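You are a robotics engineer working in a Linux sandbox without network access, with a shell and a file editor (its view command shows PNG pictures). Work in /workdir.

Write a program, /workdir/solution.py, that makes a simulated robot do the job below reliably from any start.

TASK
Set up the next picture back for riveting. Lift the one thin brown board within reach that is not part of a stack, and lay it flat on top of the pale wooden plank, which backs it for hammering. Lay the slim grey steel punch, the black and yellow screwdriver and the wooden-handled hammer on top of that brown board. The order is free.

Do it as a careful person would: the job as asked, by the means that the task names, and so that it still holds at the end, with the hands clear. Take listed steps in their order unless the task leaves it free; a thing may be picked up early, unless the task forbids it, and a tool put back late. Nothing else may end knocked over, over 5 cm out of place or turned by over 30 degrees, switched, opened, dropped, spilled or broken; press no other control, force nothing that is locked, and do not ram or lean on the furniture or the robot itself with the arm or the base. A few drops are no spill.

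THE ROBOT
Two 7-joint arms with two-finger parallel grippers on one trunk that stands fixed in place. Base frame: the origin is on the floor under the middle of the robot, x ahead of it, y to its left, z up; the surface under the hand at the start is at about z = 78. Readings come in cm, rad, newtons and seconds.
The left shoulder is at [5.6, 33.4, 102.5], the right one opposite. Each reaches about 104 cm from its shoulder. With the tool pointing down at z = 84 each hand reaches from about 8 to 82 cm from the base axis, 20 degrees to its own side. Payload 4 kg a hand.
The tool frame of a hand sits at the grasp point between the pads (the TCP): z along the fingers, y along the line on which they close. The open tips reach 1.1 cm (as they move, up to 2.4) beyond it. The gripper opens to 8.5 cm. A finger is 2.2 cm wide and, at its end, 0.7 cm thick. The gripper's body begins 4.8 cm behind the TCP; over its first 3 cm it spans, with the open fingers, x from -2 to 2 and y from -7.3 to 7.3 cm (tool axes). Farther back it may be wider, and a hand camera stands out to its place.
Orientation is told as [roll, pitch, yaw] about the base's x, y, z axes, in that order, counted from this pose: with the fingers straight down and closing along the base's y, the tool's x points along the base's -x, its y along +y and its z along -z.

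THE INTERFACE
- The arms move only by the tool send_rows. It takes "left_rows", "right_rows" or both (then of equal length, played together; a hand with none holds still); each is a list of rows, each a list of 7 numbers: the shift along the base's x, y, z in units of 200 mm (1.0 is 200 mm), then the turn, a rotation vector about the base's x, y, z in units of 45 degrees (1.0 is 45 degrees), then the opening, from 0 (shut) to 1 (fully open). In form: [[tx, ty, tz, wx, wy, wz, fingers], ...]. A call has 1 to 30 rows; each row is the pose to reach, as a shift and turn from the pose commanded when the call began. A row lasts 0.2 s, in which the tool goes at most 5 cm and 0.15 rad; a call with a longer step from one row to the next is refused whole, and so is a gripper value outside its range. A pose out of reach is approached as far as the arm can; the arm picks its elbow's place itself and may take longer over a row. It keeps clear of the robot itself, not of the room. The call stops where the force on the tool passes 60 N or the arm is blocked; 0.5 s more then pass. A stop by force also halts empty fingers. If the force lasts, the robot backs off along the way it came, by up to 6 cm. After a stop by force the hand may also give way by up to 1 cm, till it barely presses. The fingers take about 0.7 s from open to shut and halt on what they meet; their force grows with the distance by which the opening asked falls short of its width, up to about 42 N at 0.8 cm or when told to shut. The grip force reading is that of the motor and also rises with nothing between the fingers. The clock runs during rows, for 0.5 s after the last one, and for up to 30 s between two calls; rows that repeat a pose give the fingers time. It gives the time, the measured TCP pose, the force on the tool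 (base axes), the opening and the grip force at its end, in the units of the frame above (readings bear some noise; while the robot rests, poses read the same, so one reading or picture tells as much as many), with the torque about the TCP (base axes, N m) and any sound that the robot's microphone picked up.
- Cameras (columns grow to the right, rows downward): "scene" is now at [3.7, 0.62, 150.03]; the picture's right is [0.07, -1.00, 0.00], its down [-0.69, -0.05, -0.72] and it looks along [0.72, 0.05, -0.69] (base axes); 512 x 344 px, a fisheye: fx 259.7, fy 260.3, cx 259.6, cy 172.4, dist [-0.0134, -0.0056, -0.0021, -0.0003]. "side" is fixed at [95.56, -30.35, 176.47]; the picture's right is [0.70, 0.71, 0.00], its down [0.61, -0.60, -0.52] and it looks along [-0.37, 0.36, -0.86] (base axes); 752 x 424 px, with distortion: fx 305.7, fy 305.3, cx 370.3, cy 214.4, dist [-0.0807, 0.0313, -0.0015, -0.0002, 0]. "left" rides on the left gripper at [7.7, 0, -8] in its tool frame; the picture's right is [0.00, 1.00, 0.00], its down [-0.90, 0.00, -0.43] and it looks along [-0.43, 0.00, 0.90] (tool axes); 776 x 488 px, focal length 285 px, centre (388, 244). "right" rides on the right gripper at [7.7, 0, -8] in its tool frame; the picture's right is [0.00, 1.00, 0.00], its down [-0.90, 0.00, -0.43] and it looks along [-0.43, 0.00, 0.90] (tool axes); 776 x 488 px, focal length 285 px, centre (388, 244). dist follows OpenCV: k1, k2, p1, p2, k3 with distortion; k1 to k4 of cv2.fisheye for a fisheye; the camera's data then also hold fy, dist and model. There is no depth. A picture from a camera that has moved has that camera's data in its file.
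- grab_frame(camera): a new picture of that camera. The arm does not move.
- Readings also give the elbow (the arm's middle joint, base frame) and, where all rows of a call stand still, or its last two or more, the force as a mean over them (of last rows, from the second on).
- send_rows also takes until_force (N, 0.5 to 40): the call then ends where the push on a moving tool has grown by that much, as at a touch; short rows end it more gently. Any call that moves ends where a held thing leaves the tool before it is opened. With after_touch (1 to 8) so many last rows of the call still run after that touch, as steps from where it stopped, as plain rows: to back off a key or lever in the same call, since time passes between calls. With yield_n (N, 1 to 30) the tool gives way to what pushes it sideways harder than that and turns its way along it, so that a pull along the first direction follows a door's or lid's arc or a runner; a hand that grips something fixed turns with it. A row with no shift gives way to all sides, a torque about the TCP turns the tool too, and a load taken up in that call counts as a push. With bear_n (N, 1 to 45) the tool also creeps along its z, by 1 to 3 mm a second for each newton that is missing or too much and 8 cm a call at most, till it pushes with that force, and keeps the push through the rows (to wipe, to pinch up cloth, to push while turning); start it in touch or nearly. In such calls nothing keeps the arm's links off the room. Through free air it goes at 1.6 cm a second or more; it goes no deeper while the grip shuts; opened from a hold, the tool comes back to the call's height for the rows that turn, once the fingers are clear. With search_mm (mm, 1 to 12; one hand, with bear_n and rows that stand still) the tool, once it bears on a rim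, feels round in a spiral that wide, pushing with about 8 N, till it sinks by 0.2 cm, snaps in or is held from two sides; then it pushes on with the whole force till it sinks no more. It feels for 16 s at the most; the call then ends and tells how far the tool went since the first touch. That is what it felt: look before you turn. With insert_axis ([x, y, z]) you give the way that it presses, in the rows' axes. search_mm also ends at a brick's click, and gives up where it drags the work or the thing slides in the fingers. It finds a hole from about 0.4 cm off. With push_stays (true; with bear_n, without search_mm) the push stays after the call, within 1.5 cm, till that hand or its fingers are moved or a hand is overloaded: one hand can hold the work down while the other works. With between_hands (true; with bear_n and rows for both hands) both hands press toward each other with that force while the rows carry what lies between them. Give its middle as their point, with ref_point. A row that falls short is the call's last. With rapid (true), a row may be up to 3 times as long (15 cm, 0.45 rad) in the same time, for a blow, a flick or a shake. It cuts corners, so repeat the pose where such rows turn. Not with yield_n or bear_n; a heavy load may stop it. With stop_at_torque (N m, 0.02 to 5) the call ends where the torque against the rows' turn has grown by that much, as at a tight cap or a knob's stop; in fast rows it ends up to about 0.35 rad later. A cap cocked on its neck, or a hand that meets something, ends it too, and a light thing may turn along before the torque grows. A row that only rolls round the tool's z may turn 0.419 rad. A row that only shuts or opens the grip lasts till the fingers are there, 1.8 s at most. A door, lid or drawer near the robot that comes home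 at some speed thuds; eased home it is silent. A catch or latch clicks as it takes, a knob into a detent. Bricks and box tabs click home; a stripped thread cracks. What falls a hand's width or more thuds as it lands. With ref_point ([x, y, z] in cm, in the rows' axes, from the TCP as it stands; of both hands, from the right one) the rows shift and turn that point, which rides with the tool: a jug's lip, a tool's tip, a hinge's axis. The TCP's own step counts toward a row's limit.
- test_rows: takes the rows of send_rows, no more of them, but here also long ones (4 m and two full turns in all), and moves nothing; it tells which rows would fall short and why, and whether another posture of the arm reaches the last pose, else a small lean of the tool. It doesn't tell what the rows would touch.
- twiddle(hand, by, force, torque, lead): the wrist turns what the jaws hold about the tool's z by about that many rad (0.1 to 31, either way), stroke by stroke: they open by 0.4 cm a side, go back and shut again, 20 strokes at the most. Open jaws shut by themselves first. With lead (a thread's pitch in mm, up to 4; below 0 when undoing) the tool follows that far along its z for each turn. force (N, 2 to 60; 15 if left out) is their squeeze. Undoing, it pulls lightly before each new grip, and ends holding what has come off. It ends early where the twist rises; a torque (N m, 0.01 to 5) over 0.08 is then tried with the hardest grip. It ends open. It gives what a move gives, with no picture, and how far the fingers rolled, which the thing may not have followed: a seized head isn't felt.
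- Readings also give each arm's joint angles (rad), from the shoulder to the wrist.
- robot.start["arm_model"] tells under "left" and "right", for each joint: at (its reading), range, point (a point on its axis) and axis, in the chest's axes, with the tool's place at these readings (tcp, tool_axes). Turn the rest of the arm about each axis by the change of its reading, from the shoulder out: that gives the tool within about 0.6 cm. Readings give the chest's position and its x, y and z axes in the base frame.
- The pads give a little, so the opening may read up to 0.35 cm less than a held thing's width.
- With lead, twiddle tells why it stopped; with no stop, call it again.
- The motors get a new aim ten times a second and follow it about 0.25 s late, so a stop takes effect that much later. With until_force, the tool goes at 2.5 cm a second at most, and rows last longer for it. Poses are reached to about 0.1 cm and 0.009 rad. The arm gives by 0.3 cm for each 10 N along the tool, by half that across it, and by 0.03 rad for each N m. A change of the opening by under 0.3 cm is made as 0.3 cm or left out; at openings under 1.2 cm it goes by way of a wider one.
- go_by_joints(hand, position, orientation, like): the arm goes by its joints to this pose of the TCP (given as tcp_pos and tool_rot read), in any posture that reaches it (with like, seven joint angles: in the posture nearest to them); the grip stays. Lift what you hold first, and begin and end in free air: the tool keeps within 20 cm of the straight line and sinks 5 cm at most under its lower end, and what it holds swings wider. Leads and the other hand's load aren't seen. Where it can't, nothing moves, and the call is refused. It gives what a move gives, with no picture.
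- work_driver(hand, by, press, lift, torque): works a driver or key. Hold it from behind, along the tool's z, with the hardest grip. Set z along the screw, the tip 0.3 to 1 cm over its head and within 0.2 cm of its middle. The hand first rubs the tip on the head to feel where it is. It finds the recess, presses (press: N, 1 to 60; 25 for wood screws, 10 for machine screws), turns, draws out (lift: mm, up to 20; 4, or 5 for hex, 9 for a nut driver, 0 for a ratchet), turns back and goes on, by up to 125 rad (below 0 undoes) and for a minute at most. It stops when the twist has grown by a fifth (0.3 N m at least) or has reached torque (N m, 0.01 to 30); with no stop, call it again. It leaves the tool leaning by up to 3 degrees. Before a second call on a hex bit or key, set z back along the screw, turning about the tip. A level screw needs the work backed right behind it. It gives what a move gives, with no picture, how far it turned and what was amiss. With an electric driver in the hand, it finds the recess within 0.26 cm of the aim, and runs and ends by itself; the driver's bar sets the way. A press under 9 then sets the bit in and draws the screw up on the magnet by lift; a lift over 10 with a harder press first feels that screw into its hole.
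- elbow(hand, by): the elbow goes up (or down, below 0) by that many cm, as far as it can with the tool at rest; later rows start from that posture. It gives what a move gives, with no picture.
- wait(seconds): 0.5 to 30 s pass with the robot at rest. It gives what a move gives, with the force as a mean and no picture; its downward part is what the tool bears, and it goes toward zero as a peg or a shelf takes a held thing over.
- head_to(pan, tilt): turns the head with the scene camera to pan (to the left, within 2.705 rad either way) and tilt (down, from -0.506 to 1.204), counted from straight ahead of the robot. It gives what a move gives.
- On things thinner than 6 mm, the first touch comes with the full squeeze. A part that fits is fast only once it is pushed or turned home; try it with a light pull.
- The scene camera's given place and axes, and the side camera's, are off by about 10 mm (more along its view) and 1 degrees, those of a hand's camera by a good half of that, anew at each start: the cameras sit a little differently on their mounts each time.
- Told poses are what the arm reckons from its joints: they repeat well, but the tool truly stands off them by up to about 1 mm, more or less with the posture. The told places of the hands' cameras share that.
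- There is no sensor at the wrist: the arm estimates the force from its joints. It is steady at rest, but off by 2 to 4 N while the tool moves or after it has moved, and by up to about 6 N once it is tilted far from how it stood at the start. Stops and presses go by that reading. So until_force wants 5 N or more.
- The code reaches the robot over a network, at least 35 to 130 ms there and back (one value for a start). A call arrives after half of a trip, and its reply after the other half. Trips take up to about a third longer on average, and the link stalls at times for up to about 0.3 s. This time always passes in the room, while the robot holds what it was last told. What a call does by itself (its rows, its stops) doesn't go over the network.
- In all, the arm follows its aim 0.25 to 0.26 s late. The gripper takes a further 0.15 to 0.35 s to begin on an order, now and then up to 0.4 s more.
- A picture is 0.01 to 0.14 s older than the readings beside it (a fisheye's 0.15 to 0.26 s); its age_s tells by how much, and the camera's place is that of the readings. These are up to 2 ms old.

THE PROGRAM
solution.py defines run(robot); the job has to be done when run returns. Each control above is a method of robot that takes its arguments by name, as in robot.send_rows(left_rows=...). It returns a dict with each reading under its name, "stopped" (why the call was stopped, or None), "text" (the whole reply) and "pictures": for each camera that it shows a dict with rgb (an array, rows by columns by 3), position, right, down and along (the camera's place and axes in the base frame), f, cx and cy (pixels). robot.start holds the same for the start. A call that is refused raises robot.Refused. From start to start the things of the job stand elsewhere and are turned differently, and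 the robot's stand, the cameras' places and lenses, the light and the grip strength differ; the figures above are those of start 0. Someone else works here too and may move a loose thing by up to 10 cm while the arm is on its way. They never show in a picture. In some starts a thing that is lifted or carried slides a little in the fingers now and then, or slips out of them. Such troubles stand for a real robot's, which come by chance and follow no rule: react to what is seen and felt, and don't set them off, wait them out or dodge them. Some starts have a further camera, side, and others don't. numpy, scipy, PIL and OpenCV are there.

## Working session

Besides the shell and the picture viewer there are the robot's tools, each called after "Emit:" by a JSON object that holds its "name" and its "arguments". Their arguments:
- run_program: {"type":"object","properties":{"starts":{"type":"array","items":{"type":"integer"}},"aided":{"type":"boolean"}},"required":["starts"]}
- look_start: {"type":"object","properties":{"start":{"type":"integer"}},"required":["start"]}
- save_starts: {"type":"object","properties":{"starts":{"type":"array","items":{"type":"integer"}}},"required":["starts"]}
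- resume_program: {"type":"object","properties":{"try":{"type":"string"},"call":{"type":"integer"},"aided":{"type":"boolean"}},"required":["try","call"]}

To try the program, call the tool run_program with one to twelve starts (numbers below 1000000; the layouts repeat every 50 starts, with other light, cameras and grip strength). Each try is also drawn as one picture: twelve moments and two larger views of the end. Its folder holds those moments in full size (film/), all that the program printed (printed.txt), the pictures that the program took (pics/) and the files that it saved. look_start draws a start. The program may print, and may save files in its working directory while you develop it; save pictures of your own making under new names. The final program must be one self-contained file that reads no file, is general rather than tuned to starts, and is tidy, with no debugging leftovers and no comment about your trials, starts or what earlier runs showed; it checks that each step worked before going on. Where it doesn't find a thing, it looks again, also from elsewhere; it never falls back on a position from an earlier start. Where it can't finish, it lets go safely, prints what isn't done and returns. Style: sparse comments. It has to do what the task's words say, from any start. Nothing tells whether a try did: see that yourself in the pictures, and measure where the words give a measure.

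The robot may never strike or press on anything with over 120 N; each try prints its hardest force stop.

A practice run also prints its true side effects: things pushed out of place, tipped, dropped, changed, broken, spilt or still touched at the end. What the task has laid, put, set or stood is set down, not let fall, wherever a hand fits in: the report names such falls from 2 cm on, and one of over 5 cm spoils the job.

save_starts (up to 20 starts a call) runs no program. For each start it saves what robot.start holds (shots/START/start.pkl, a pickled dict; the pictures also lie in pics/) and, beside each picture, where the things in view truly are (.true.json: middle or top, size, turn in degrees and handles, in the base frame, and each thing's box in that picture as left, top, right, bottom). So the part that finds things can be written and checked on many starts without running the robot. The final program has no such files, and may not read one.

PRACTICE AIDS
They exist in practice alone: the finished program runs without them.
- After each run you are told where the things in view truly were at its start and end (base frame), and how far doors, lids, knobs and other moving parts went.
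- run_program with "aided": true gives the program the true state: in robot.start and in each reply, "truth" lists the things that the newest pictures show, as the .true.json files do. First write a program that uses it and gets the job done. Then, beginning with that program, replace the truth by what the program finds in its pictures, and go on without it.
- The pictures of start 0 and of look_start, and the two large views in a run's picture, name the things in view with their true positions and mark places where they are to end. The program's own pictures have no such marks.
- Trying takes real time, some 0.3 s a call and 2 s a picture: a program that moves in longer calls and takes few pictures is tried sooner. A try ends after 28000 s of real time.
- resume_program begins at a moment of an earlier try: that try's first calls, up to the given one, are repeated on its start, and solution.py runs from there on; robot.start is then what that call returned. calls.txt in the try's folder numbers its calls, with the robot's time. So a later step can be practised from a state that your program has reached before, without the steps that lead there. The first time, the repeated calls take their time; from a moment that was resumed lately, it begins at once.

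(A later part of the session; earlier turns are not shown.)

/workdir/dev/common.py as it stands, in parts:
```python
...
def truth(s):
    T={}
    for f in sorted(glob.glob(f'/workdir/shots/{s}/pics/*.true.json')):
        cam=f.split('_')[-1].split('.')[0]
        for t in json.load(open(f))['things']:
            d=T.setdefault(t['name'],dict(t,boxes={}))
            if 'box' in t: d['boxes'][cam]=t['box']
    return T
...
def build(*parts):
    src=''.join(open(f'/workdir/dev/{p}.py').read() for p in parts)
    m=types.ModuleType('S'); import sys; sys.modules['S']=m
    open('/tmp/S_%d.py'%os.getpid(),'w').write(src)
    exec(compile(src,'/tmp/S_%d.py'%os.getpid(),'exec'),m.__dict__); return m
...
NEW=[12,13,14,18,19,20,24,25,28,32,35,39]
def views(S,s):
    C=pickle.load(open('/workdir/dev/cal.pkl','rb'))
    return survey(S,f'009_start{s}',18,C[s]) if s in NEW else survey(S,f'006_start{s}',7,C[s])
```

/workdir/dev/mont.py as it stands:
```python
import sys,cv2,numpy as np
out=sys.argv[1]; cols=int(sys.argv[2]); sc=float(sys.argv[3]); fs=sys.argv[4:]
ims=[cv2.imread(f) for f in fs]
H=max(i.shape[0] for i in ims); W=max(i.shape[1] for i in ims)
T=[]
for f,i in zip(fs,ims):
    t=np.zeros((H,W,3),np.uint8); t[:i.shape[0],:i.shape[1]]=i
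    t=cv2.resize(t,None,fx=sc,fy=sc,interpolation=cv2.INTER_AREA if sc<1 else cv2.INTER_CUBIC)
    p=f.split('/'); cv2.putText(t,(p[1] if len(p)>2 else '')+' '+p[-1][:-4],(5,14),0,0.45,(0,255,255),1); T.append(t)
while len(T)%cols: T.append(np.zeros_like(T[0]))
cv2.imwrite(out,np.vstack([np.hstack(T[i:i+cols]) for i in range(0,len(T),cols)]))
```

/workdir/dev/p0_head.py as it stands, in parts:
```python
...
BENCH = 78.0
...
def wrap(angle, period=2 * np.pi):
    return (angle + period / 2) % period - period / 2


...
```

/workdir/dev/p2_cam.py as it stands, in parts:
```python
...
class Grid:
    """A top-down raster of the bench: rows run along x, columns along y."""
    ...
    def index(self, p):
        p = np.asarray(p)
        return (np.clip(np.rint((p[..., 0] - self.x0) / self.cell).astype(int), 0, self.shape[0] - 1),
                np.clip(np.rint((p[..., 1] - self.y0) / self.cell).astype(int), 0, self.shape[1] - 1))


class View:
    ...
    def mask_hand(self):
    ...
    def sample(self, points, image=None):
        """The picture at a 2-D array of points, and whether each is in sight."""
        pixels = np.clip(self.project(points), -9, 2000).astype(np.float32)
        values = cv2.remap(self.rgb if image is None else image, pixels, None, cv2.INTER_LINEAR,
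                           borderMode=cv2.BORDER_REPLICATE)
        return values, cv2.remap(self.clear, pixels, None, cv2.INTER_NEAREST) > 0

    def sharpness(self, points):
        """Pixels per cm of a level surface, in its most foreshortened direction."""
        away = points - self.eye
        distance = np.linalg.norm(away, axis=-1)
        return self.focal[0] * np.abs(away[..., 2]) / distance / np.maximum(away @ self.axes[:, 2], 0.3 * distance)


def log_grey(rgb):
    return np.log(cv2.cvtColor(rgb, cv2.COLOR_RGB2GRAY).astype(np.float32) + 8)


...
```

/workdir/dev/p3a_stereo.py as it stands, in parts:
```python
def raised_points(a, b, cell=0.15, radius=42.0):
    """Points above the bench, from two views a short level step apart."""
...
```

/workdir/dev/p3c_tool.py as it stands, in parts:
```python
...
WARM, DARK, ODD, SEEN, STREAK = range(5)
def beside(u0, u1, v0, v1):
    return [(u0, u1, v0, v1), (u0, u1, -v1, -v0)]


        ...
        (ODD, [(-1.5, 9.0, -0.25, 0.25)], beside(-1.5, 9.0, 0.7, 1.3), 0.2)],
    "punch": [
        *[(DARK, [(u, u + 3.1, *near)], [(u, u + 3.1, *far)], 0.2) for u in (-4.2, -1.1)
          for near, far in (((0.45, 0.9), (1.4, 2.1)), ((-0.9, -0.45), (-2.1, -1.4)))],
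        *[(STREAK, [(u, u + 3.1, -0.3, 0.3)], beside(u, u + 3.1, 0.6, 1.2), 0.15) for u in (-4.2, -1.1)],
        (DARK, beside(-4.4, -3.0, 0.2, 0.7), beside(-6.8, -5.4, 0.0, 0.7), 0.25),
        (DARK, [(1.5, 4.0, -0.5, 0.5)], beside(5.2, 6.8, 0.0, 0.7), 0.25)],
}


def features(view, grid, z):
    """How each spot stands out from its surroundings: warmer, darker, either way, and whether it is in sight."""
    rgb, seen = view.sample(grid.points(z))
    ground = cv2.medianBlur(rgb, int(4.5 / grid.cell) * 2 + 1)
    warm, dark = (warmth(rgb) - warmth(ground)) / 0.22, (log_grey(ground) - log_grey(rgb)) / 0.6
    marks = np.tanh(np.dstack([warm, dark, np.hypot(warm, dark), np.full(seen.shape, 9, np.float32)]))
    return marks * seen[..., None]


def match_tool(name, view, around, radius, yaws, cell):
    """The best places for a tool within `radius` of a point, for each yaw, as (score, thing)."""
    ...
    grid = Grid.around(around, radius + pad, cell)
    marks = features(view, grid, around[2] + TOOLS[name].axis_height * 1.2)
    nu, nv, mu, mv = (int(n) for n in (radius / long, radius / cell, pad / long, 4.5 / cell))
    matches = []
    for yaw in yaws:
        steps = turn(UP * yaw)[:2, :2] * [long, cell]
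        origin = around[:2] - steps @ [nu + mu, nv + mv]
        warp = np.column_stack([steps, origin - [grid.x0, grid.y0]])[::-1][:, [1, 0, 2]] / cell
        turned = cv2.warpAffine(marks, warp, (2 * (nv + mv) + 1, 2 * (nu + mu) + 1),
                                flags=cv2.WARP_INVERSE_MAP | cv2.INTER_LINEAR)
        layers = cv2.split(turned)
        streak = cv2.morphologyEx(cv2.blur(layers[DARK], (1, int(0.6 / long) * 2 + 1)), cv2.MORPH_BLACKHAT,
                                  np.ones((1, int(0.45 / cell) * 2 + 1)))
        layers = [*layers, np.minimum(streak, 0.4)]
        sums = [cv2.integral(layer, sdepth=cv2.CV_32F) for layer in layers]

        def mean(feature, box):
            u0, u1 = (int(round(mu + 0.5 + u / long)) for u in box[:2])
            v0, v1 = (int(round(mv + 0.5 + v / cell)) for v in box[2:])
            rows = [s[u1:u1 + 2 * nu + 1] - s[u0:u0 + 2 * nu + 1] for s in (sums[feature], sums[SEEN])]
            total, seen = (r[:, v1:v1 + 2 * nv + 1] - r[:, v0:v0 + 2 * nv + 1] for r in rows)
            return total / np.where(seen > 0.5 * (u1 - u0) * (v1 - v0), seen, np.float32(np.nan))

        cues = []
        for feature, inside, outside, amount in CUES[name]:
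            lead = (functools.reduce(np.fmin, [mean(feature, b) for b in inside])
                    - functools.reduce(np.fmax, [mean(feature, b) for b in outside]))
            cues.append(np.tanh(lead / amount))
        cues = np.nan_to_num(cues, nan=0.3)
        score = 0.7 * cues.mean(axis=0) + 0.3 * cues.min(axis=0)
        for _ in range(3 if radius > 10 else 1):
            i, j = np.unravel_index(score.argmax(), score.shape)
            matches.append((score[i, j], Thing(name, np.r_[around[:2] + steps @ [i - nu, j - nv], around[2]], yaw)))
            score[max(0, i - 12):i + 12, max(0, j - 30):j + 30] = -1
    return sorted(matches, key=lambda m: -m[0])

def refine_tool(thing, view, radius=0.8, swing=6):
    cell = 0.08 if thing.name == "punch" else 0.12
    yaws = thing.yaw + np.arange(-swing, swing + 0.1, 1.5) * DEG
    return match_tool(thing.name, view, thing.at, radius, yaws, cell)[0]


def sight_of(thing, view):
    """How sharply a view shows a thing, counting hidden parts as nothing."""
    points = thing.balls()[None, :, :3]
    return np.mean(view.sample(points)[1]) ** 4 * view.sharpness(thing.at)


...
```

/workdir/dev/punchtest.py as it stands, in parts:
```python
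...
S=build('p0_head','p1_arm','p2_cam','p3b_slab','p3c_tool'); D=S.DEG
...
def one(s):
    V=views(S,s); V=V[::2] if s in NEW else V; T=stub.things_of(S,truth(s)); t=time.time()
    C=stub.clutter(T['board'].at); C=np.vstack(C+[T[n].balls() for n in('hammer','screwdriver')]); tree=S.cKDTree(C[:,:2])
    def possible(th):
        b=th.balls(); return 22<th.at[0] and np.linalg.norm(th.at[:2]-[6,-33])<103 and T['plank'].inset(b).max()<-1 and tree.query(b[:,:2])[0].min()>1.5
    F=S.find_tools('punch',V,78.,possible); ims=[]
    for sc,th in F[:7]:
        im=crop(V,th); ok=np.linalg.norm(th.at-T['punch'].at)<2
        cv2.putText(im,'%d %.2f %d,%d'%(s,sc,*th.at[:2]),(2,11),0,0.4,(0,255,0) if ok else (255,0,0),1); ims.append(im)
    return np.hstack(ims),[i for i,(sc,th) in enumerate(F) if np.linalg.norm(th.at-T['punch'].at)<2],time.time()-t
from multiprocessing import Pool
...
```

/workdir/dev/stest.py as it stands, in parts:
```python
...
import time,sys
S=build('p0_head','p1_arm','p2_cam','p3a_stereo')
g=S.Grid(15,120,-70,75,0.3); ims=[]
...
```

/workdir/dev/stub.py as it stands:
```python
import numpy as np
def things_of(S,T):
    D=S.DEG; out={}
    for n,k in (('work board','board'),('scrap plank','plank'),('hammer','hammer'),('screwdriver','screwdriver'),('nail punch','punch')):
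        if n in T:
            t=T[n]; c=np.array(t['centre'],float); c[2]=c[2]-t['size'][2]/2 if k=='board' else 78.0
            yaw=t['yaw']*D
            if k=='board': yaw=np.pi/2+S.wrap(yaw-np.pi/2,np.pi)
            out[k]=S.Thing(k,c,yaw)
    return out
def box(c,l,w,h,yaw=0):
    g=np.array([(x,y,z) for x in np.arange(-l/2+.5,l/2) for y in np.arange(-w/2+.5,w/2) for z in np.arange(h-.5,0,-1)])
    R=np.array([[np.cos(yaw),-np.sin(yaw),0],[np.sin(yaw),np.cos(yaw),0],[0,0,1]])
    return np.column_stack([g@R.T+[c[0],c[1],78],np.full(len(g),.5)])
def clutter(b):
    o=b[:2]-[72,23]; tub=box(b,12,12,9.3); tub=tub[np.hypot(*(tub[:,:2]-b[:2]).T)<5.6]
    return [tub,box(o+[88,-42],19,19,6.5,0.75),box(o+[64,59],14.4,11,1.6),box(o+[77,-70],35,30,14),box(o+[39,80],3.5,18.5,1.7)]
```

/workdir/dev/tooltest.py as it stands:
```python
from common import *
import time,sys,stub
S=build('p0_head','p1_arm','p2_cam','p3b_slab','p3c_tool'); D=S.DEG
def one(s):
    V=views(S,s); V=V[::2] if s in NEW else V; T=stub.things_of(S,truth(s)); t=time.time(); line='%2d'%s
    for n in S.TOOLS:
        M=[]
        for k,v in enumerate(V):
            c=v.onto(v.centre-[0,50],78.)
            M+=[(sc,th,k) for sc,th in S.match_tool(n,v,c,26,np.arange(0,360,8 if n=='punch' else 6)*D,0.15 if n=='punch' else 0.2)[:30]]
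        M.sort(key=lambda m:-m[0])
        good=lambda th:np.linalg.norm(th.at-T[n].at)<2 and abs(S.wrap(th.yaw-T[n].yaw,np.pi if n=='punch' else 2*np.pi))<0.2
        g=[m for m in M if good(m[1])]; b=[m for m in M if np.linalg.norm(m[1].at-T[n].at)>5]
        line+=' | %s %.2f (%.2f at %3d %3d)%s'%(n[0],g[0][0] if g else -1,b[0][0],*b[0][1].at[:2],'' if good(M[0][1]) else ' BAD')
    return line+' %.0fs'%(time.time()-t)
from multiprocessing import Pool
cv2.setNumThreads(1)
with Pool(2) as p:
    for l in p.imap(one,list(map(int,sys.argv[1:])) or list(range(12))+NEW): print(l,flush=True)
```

View /workdir/dev/a.png

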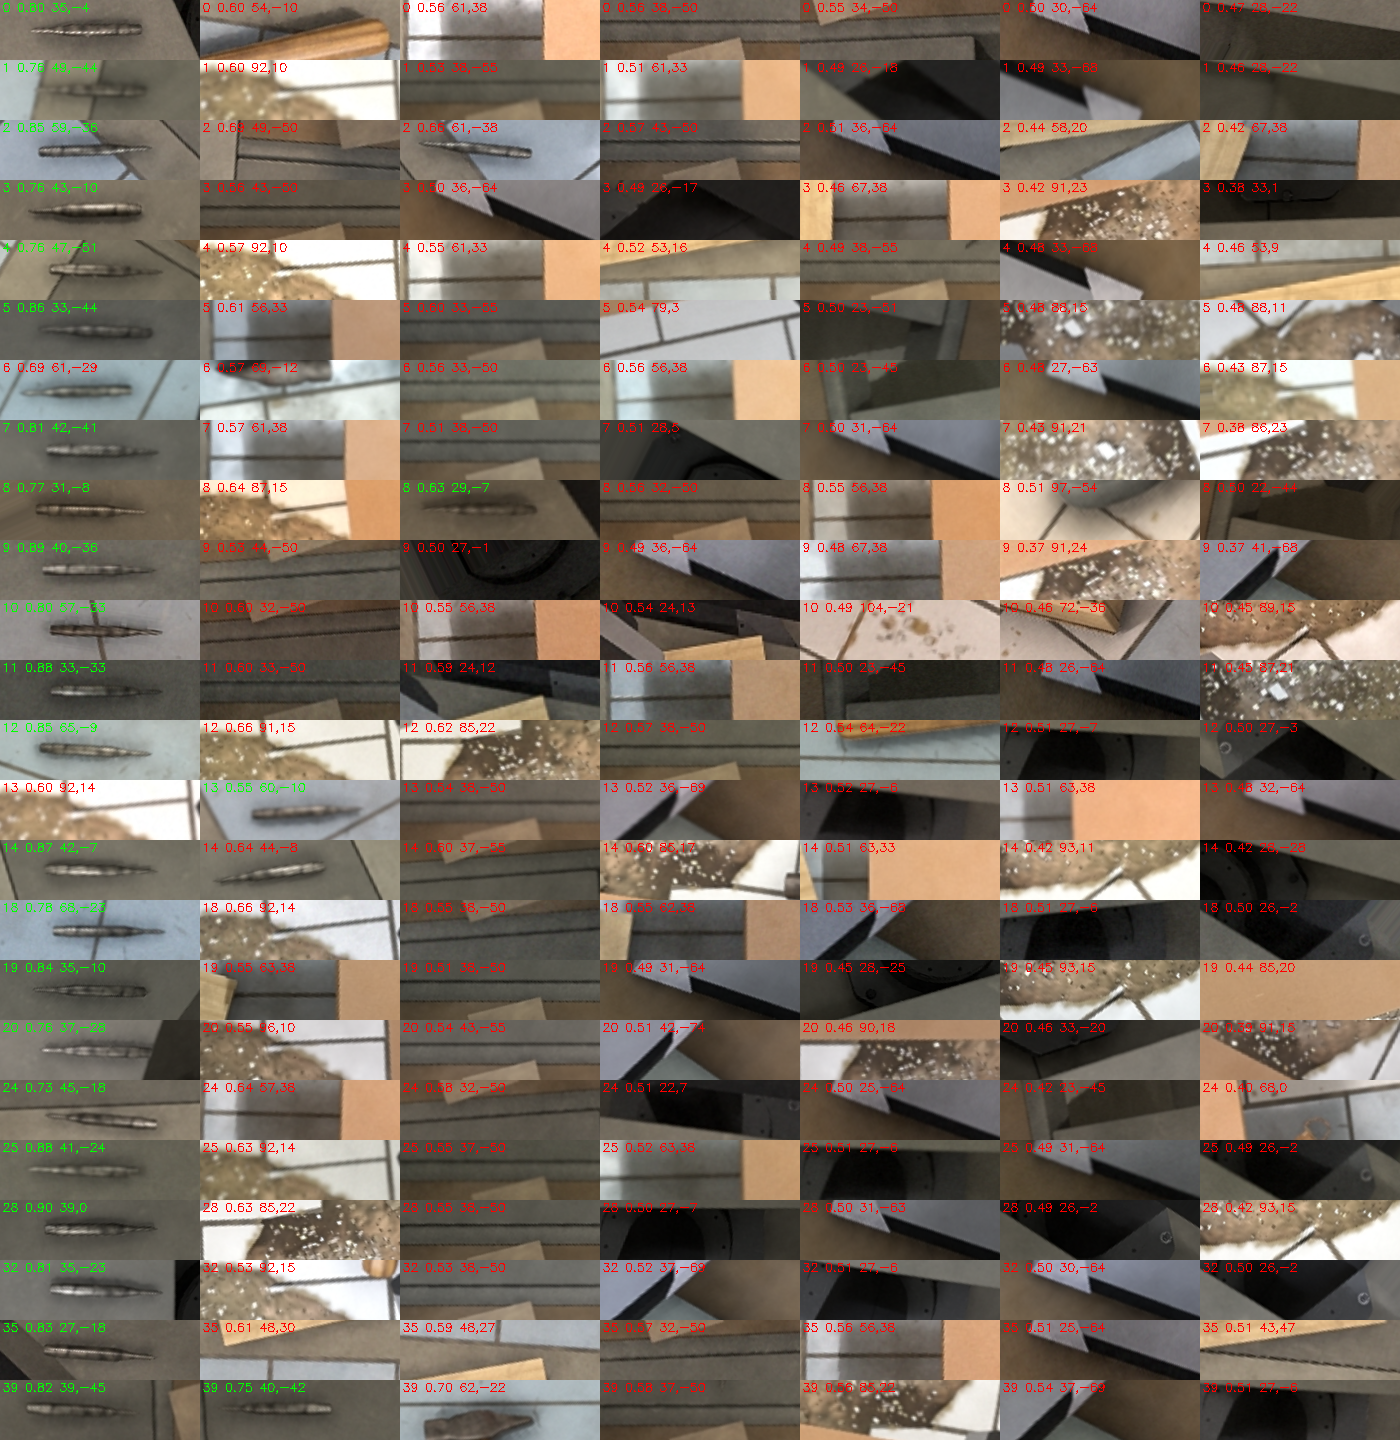

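```bash
cd /workdir/dev && python - <<'EOF'
s=open('p3c_tool.py').read()
a=s.index('    "punch": [\n'); b=s.index('}\n\n\ndef features')
s=s[:a]+'''    "punch": [
        *[(DARK, [(u, u + 3.1, *near)], [(u, u + 3.1, *far)], 0.2) for u in (-4.2, -1.1)
          for near, far in (((0.4, 0.9), (1.4, 2.1)), ((-0.9, -0.4), (-2.1, -1.4)))],
        *[(STREAK, [(u, u + 2.1, -0.25, 0.25)], beside(u, u + 2.1, 0.5, 1.1), 0.15) for u in (-4.3, -2.2, -0.1)],
        (ODD, [(-4.5, -3.5, -0.5, 0.5)], [(-5.8, -4.8, -0.5, 0.5)], 0.3),
        (ODD, [(3.0, 4.3, -0.25, 0.25)], [*beside(3.0, 4.3, 0.6, 1.2), (4.9, 6.2, -0.25, 0.25)], 0.2),
        (DARK, beside(0.0, 2.0, 0.3, 0.7), beside(3.2, 5.0, 0.4, 0.9), 0.25)],
'''+s[b:]
s=s.replace('cues.append(np.tanh(lead / amount))','cues.append(lead / (0.5 * amount + np.abs(lead)))')
open('p3c_tool.py','w').write(s)
s=open('punchtest.py').read()
s=s.replace("    return np.hstack(ims),","""    g=[(sc,th) for sc,th in F if np.linalg.norm(th.at-T['punch'].at)<3.5]; b=[sc for sc,th in F if np.linalg.norm(th.at-T['punch'].at)>6]
    if g: print(s,'%.2f vs %.2f'%(g[0][0],b[0]),((g[0][1].at-T['punch'].at)@T['punch'].axes)[:2],round(S.wrap(g[0][1].yaw-T['punch'].yaw)/D))
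    else: print(s,'MISSED')
    return np.hstack(ims),""")
open('punchtest.py','w').write(s)
EOF
python punchtest.py | sort -n
```

```text
0 0.74 vs 0.47 [-0.26  0.01] 2
[[0], [0], [0], [0], [0], [0], [0], [0], [0], [0], [0], [0], [0], [2], [0], [0], [0], [0], [0, 10], [0], [0], [0], [0], [0]] 3.294755458831787
1 0.61 vs 0.36 [-0.48  0.01] 1
2 0.69 vs 0.47 [ 0.12 -0.08] -1
3 0.57 vs 0.42 [-0.5 -0.1] -178
4 0.57 vs 0.45 [-0.77  0.08] -2
5 0.69 vs 0.44 [-0.42 -0.17] 178
6 0.63 vs 0.49 [-0.18 -0.05] -1
7 0.65 vs 0.45 [-0.3   0.04] 0
8 0.64 vs 0.44 [-1.09  0.14] -179
9 0.73 vs 0.43 [ 0.05 -0.01] 2
10 0.70 vs 0.50 [-0.04 -0.  ] 2
11 0.71 vs 0.47 [-0.06  0.01] 1
12 0.67 vs 0.48 [0.25 0.03] 2
13 0.38 vs 0.39 [-0.21 -0.01] -3
14 0.74 vs 0.53 [-0.09 -0.22] 0
18 0.63 vs 0.39 [-0.52 -0.09] 0
19 0.72 vs 0.48 [ 0.12 -0.17] -2
20 0.60 vs 0.41 [-0.56 -0.04] -177
24 0.58 vs 0.50 [ 1.11 -1.09] 1
25 0.69 vs 0.40 [-0.82 -0.23] -178
28 0.75 vs 0.40 [-0.15 -0.15] 2
32 0.67 vs 0.47 [-0.48 -0.13] -4
35 0.75 vs 0.46 [0.28 0.25] 3
39 0.69 vs 0.60 [-0.52  0.09] 0
```

```bash
cd /workdir/dev && cat > dbg.py <<'EOF'
from common import *
import stub,sys
S=build('p0_head','p1_arm','p2_cam','p3b_slab','p3c_tool'); D=S.DEG
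for s in (13,24,3,4):
    V=views(S,s); V=V[::2] if s in NEW else V; T=stub.things_of(S,truth(s)); th=T['punch']
    for v in sorted(V,key=lambda v:-S.sight_of(th,v))[:4]:
        sc,t=S.refine_tool(th,v,1.5,12)
        C=S.CUES['punch']; out=[]
        for c in C:
            S.CUES['punch']=[c]; out.append(S.match_tool('punch',v,t.at,0.01,[t.yaw],0.08)[0][0])
        S.CUES['punch']=C
        print(s,'%.1f %.2f'%(S.sight_of(th,v),sc),((t.at-th.at)@th.axes)[:2],np.array(out))
EOF
python dbg.py
```

```text
13 7.4 0.36 [-0.01 -0.08] [0.64 0.89 0.75 0.87 0.1  0.14 0.15 0.63 0.45 0.13]
13 6.1 0.37 [-0.2 -0.4] [ 0.87  0.88  0.85  0.88 -0.04 -0.    0.    0.71  0.74  0.57]
13 6.1 0.40 [-0.4  -0.06] [ 0.69  0.88  0.74  0.85  0.15  0.47 -0.    0.56  0.75  0.55]
13 5.7 0.68 [-0.4  0. ] [0.81 0.83 0.81 0.82 0.71 0.78 0.6  0.57 0.69 0.71]
24 7.0 0.47 [ 1.46 -0.49] [0.56 0.74 0.79 0.71 0.53 0.48 0.75 0.21 0.52 0.47]
24 6.9 0.57 [ 1.22 -0.93] [0.81 0.65 0.87 0.55 0.57 0.78 0.8  0.41 0.4  0.62]
24 6.8 0.61 [ 1.2  -1.04] [0.79 0.72 0.86 0.55 0.56 0.78 0.78 0.52 0.47 0.62]
24 0.6 0.47 [ 0.98 -0.67] [0.3  0.3  0.76 0.72 0.3  0.81 0.7  0.3  0.48 0.78]
3 7.0 0.75 [ 0.   -0.16] [0.85 0.75 0.85 0.76 0.8  0.82 0.8  0.72 0.71 0.7 ]
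3 6.9 0.60 [ 0.43 -0.28] [0.84 0.57 0.88 0.6  0.7  0.81 0.71 0.43 0.76 0.43]
3 2.7 0.58 [ 0.79 -0.12] [0.61 0.84 0.74 0.8  0.8  0.8  0.78 0.3  0.57 0.77]
3 0.0 0.30 [-0.91  1.5 ] [0.3 0.3 0.3 0.3 0.3 0.3 0.3 0.3 0.3 0.3]
4 6.2 0.63 [-0.8   0.02] [0.68 0.8  0.74 0.81 0.75 0.83 0.49 0.57 0.79 0.53]
4 5.4 0.52 [0.   0.08] [0.54 0.78 0.63 0.83 0.76 0.81 0.28 0.6  0.75 0.3 ]
4 4.1 0.41 [0. 0.] [0.4  0.82 0.57 0.85 0.72 0.47 0.04 0.57 0.78 0.62]
4 0.0 0.30 [-1.67 -1.12] [0.3 0.3 0.3 0.3 0.3 0.3 0.3 0.3 0.3 0.3]
```

```bash
cd /workdir/dev && python - <<'EOF'
s=open('p3c_tool.py').read()
s=s.replace("beside(u, u + 2.1, 0.5, 1.1), 0.15) for u in (-4.3, -2.2, -0.1)]","[(-7.5, -5.2, -0.25, 0.25)], 0.15) for u in (-4.3, -2.2, -0.1)]")
s=s.replace('''cv2.blur(layers[DARK], (1, int(0.6 / long) * 2 + 1)), cv2.MORPH_BLACKHAT,
                                  np.ones((1, int(0.45 / cell) * 2 + 1)))
        layers = [*layers, np.minimum(streak, 0.4)]''','''cv2.blur(layers[STREAK], (1, int(0.6 / long) * 2 + 1)), cv2.MORPH_TOPHAT,
                                  np.ones((1, int(0.62 / cell) * 2 + 1)))
        layers[STREAK] = np.minimum(streak / 0.6, 0.4) * layers[SEEN]''')
s=s.replace('''    marks = np.tanh(np.dstack([warm, dark, np.hypot(warm, dark), np.full(seen.shape, 9, np.float32)]))
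    return marks * seen[..., None]''','''    return [*(np.tanh(m) * seen for m in (warm, dark, np.hypot(warm, dark))), np.float32(seen), log_grey(rgb)]''')
s=s.replace('''        turned = cv2.warpAffine(marks, warp, (2 * (nv + mv) + 1, 2 * (nu + mu) + 1),
                                flags=cv2.WARP_INVERSE_MAP | cv2.INTER_LINEAR)
        layers = cv2.split(turned)
''','''        layers = [cv2.warpAffine(m, warp, (2 * (nv + mv) + 1, 2 * (nu + mu) + 1),
                                 flags=cv2.WARP_INVERSE_MAP | cv2.INTER_LINEAR) for m in marks]
''')
open('p3c_tool.py','w').write(s)
EOF
python punchtest.py | sort -n; ls /workdir/runs/008_start2/pics | head -40
```

```text
0 0.70 vs 0.55 [-0.06 -0.05] 0
[[0], [0], [0], [0], [0], [0], [0], [0], [0], [0], [0], [0], [0], [5], [0], [0], [0], [0], [0, 1], [0], [0], [0], [0], [0]] 3.5938527584075928
1 0.62 vs 0.52 [-0.48  0.1 ] 0
2 0.72 vs 0.53 [-0.08 -0.  ] 1
3 0.67 vs 0.54 [ 0.29 -0.1 ] 0
4 0.57 vs 0.51 [-0.77 -0.  ] -1
5 0.69 vs 0.47 [-0.42 -0.17] 178
6 0.68 vs 0.53 [ 0.02 -0.13] -1
7 0.65 vs 0.52 [-0.3   0.04] 0
8 0.64 vs 0.56 [-0.89  0.06] -178
9 0.73 vs 0.53 [ 0.05 -0.01] 2
10 0.78 vs 0.53 [-0.04 -0.  ] 2
11 0.71 vs 0.53 [-0.03 -0.03] 1
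12 0.72 vs 0.60 [ 0.17 -0.  ] 0
13 0.40 vs 0.52 [-0.01 -0.1 ] -3
14 0.74 vs 0.51 [-0.09 -0.22] 0
18 0.71 vs 0.68 [-0.32 -0.08] 0
19 0.72 vs 0.55 [ 0.12 -0.17] -2
20 0.60 vs 0.54 [-0.56 -0.04] -177
24 0.60 vs 0.53 [-0.22 -1.12] -165
25 0.69 vs 0.53 [-0.82 -0.23] -178
28 0.76 vs 0.61 [-0.15 -0.15] 2
32 0.67 vs 0.55 [-0.46  0.08] 4
35 0.75 vs 0.54 [0.3  0.25] 3
39 0.69 vs 0.63 [-0.52  0.09] 0
000_left.json
000_left.png
000_right.json
000_right.png
000_scene.json
000_scene.png
000_side.json
000_side.png
004_scene.json
004_scene.png
016_scene.json
016_scene.png
024_scene.json
024_scene.png
026_right.json
026_right.png
037_right.json
037_right.png
043_right.json
043_right.png
051_right.json
051_right.png
052_right.json
052_right.png
053_scene.json
053_scene.png
058_right.json
058_right.png
067_right.json
067_right.png
070_right.json
070_right.png
078_right.json
078_right.png
079_right.json
079_right.png
080_scene.json
080_scene.png
085_right.json
085_right.png
```

```bash
cd /workdir/dev && python - <<'EOF'
s=open('p3c_tool.py').read()
s=s.replace("[(-7.5, -5.2, -0.25, 0.25)], 0.15) for u in (-4.3, -2.2, -0.1)]","beside(u, u + 2.1, 0.5, 1.1), 0.15) for u in (-4.3, -2.2, -0.1)]")
s=s.replace('''cv2.blur(layers[STREAK], (1, int(0.6 / long) * 2 + 1)), cv2.MORPH_TOPHAT,
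                                  np.ones((1, int(0.62 / cell) * 2 + 1)))
        layers[STREAK] = np.minimum(streak / 0.6, 0.4) * layers[SEEN]''','''cv2.blur(layers[STREAK], (1, int(0.6 / long) * 2 + 1)), cv2.MORPH_TOPHAT,
                                  np.ones((1, int(0.49 / cell) * 2 + 1)))
        layers[STREAK] = np.minimum(streak / 0.6, 0.4) * layers[SEEN]''')
open('p3c_tool.py','w').write(s)
EOF
python punchtest.py | sort -n | awk '{printf "%s | ", $0} NR%3==0{print ""}'; python tooltest.py | cut -c1-70
```

```text
0 0.74 vs 0.47 [-0.26  0.02] 2 | [[0], [0], [0], [0], [0], [0], [0], [0], [0], [0], [0], [0], [0], [4], [0], [0], [0], [0], [0], [0], [0], [0], [0], [0]] 3.984178304672241 | 1 0.62 vs 0.42 [-0.49  0.09] -1 | 
2 0.72 vs 0.51 [-0.08 -0.  ] 1 | 3 0.57 vs 0.44 [-0.5 -0.1] -178 | 4 0.58 vs 0.50 [-0.77 -0.  ] -2 | 
5 0.69 vs 0.46 [-0.42 -0.17] 178 | 6 0.68 vs 0.46 [-0.18 -0.05] -1 | 7 0.65 vs 0.43 [-0.3   0.04] 0 | 
8 0.64 vs 0.46 [-0.89  0.06] -178 | 9 0.73 vs 0.44 [ 0.05 -0.01] 2 | 10 0.77 vs 0.50 [-0.04  0.08] 2 | 
11 0.71 vs 0.48 [-0.03 -0.03] 1 | 12 0.72 vs 0.54 [ 0.17 -0.  ] 0 | 13 0.37 vs 0.48 [-0.41  0.  ] -2 | 
14 0.74 vs 0.57 [-0.09 -0.22] 0 | 18 0.72 vs 0.62 [-0.12 -0.07] 0 | 19 0.72 vs 0.50 [ 0.12 -0.17] -2 | 
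20 0.61 vs 0.45 [-0.56 -0.04] -177 | 24 0.59 vs 0.46 [ 1.31 -1.  ] 0 | 25 0.69 vs 0.47 [-0.82 -0.23] -178 | 
28 0.76 vs 0.57 [-0.15 -0.15] 2 | 32 0.67 vs 0.48 [-0.46  0.08] 4 | 35 0.75 vs 0.55 [0.28 0.25] 3 | 
39 0.69 vs 0.64 [-0.52  0.09] 0 |  0 | h 0.70 (0.45 at  73 -11) | s 0.77 (0.55 at  94 -19) | p 0.73 (0.7
 1 | h 0.72 (0.42 at  96  19) | s 0.70 (0.50 at  97 -48) | p 0.61 (0.7
 2 | h 0.72 (0.43 at  73  -4) | s 0.74 (0.60 at  79  -8) | p 0.72 (0.6
 3 | h 0.65 (0.42 at  80 -11) | s 0.73 (0.51 at  62 -21) | p 0.70 (0.7
 4 | h 0.68 (0.47 at  61 -14) | s 0.74 (0.53 at  66  48) | p 0.62 (0.7
 5 | h 0.73 (0.49 at  43  27) | s 0.76 (0.55 at  91 -48) | p 0.65 (0.7
 6 | h 0.73 (0.45 at  46  -6) | s 0.74 (0.54 at  93  -9) | p 0.74 (0.8
 7 | h 0.73 (0.47 at  45  29) | s 0.78 (0.51 at  60 -10) | p 0.67 (0.7
 8 | h 0.73 (0.48 at  89 -14) | s 0.76 (0.51 at  58  51) | p 0.69 (0.7
 9 | h 0.77 (0.45 at  73  13) | s 0.69 (0.49 at  82   0) | p 0.72 (0.7
10 | h 0.57 (0.46 at  74 -10) | s 0.72 (0.53 at  31  -1) | p 0.76 (0.6
11 | h 0.73 (0.44 at  79  10) | s 0.75 (0.51 at 118   4) | p 0.67 (0.7
12 | h 0.75 (0.52 at  65 -20) | s 0.76 (0.62 at  66  53) | p 0.68 (0.7
13 | h 0.49 (0.47 at  65   6) BAD | s 0.72 (0.59 at  66  53) | p -1.00
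14 | h -1.00 (0.44 at  75 -10) BAD | s 0.68 (0.59 at  82 -19) | p 0.71
18 | h -1.00 (0.51 at  44  10) BAD | s 0.65 (0.58 at  66  53) | p 0.71
19 | h 0.74 (0.45 at  49  38) | s 0.74 (0.61 at  66  53) | p 0.72 (0.7
20 | h 0.71 (0.48 at  89  -4) | s 0.71 (0.56 at  99 -50) | p 0.71 (0.7
24 | h -1.00 (0.48 at  68   5) BAD | s 0.76 (0.60 at  90 -42) | p 0.58
25 | h 0.66 (0.44 at  43   0) | s 0.67 (0.57 at  66  53) | p 0.68 (0.7
28 | h 0.70 (0.45 at  65   6) | s 0.68 (0.61 at  66  53) | p 0.73 (0.7
32 | h 0.56 (0.45 at  65   3) | s 0.77 (0.61 at  66  53) | p 0.73 (0.7
35 | h 0.70 (0.44 at  60   4) | s 0.74 (0.56 at  90 -42) | p 0.75 (0.7
39 | h 0.74 (0.46 at  62  -5) | s 0.78 (0.59 at  66  53) | p 0.66 (0.6
```

```bash
cd /workdir/dev && cat >> p3a_stereo.py <<'EOF'


def summits(points):
    """The top (x, y, z) of each square cm that enough raised points fall in."""
    points = points[(points[:, 2] > BENCH + 0.6) & (points[:, 2] < BENCH + 22)]
    cells, owner, counts = np.unique(np.rint(points[:, :2]), axis=0, return_inverse=True, return_counts=True)
    by_cell = points[np.lexsort((-points[:, 2], owner.ravel())), 2]
    full = counts >= 16
    tops = np.column_stack([cells[full], by_cell[(np.cumsum(counts) - counts)[full] + 10]])
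    company = cKDTree(tops).query_ball_point(tops, 2.3, return_length=True)
    return tops[company >= 4]
EOF
cat > maptest.py <<'EOF'
from common import *
import stub,sys
S=build('p0_head','p1_arm','p2_cam','p3a_stereo','p3b_slab','p3c_tool'); D=S.DEG
ims=[]
for s in NEW[:int(sys.argv[1])]:
    V=views(S,s); T=stub.things_of(S,truth(s))
    for v in V: v.mask_hand()
    C=np.vstack([S.summits(S.raised_points(a,b)) for a,b in zip(V[::2],V[1::2])])
    G=S.Grid(15,120,-75,85,0.3); P=G.points(78.)
    acc=np.zeros(G.shape+(3,),np.uint8); best=np.zeros(G.shape)
    for v in V[::2]:
        im,ok=v.sample(P); w=ok*v.sharpness(P); m=w>best; acc[m]=im[m]; best=np.maximum(best,w)
    acc=np.ascontiguousarray(acc//2)
    for c in C[np.argsort(C[:,2])]:
        r,k=G.index(c); h=c[2]-78
        col=(0,128,255) if h<1.0 else (0,255,0) if h<2.6 else (255,255,0) if h<7 else (255,0,0)
        cv2.rectangle(acc,(int(k)-1,int(r)-1),(int(k)+1,int(r)+1),col,-1)
    ims.append(cv2.putText(np.ascontiguousarray(acc[::-1,::-1]),str(s),(5,20),0,0.7,(255,255,255),2))
cv2.imwrite('a.png',np.vstack([np.hstack(ims[i:i+3]) for i in range(0,len(ims),3)])[...,::-1])
EOF
python maptest.py 12
```

```text
(no output)
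```

View /workdir/dev/a.png

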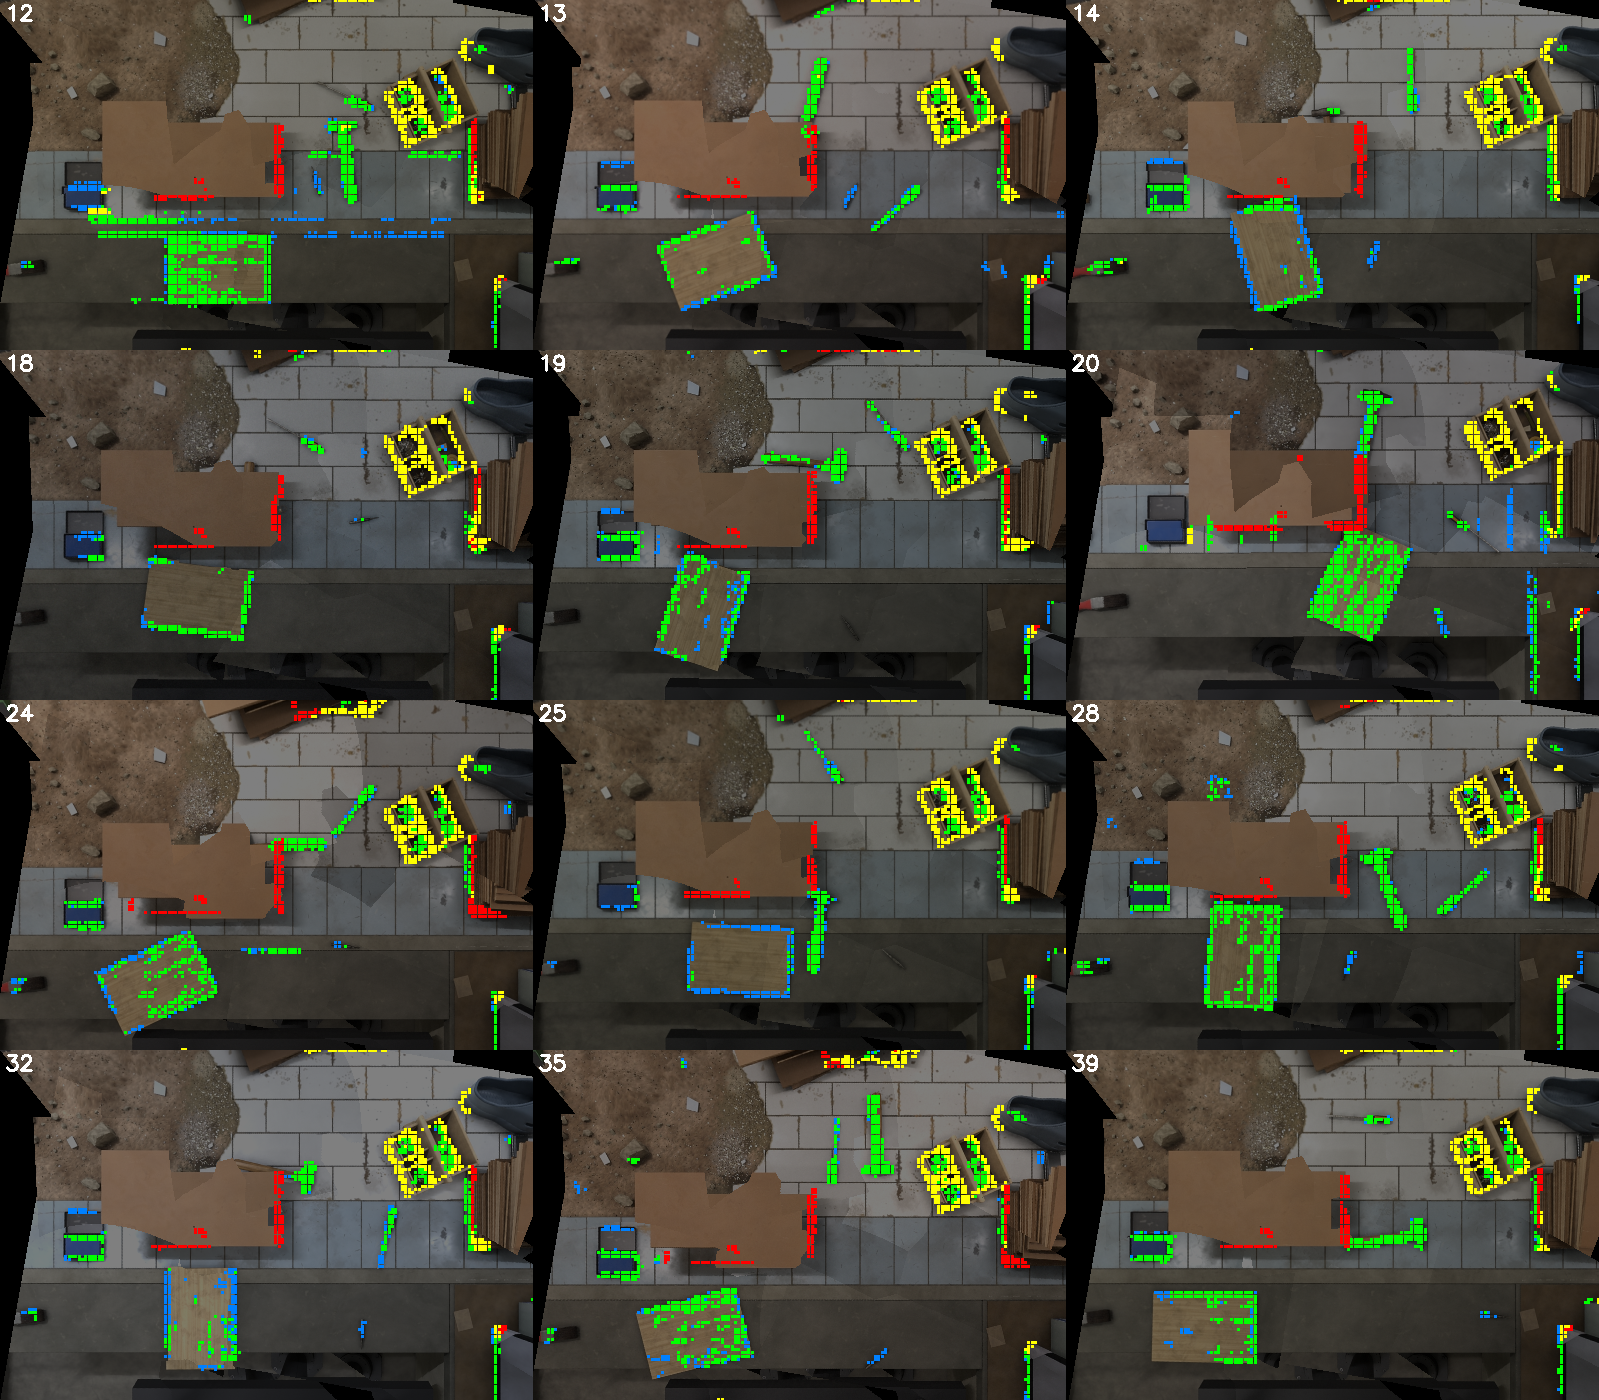

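```bash
cd /workdir/dev && R=/workdir/runs; python mont.py a.png 3 0.62 $(for s in 2 16 39 4; do ls $R/008_start$s/pics/*_right.png | tail -1; done) $(ls $R/008_start16/pics/*_right.png | sed -n '2p;7p')
```

```text
(no output)
```

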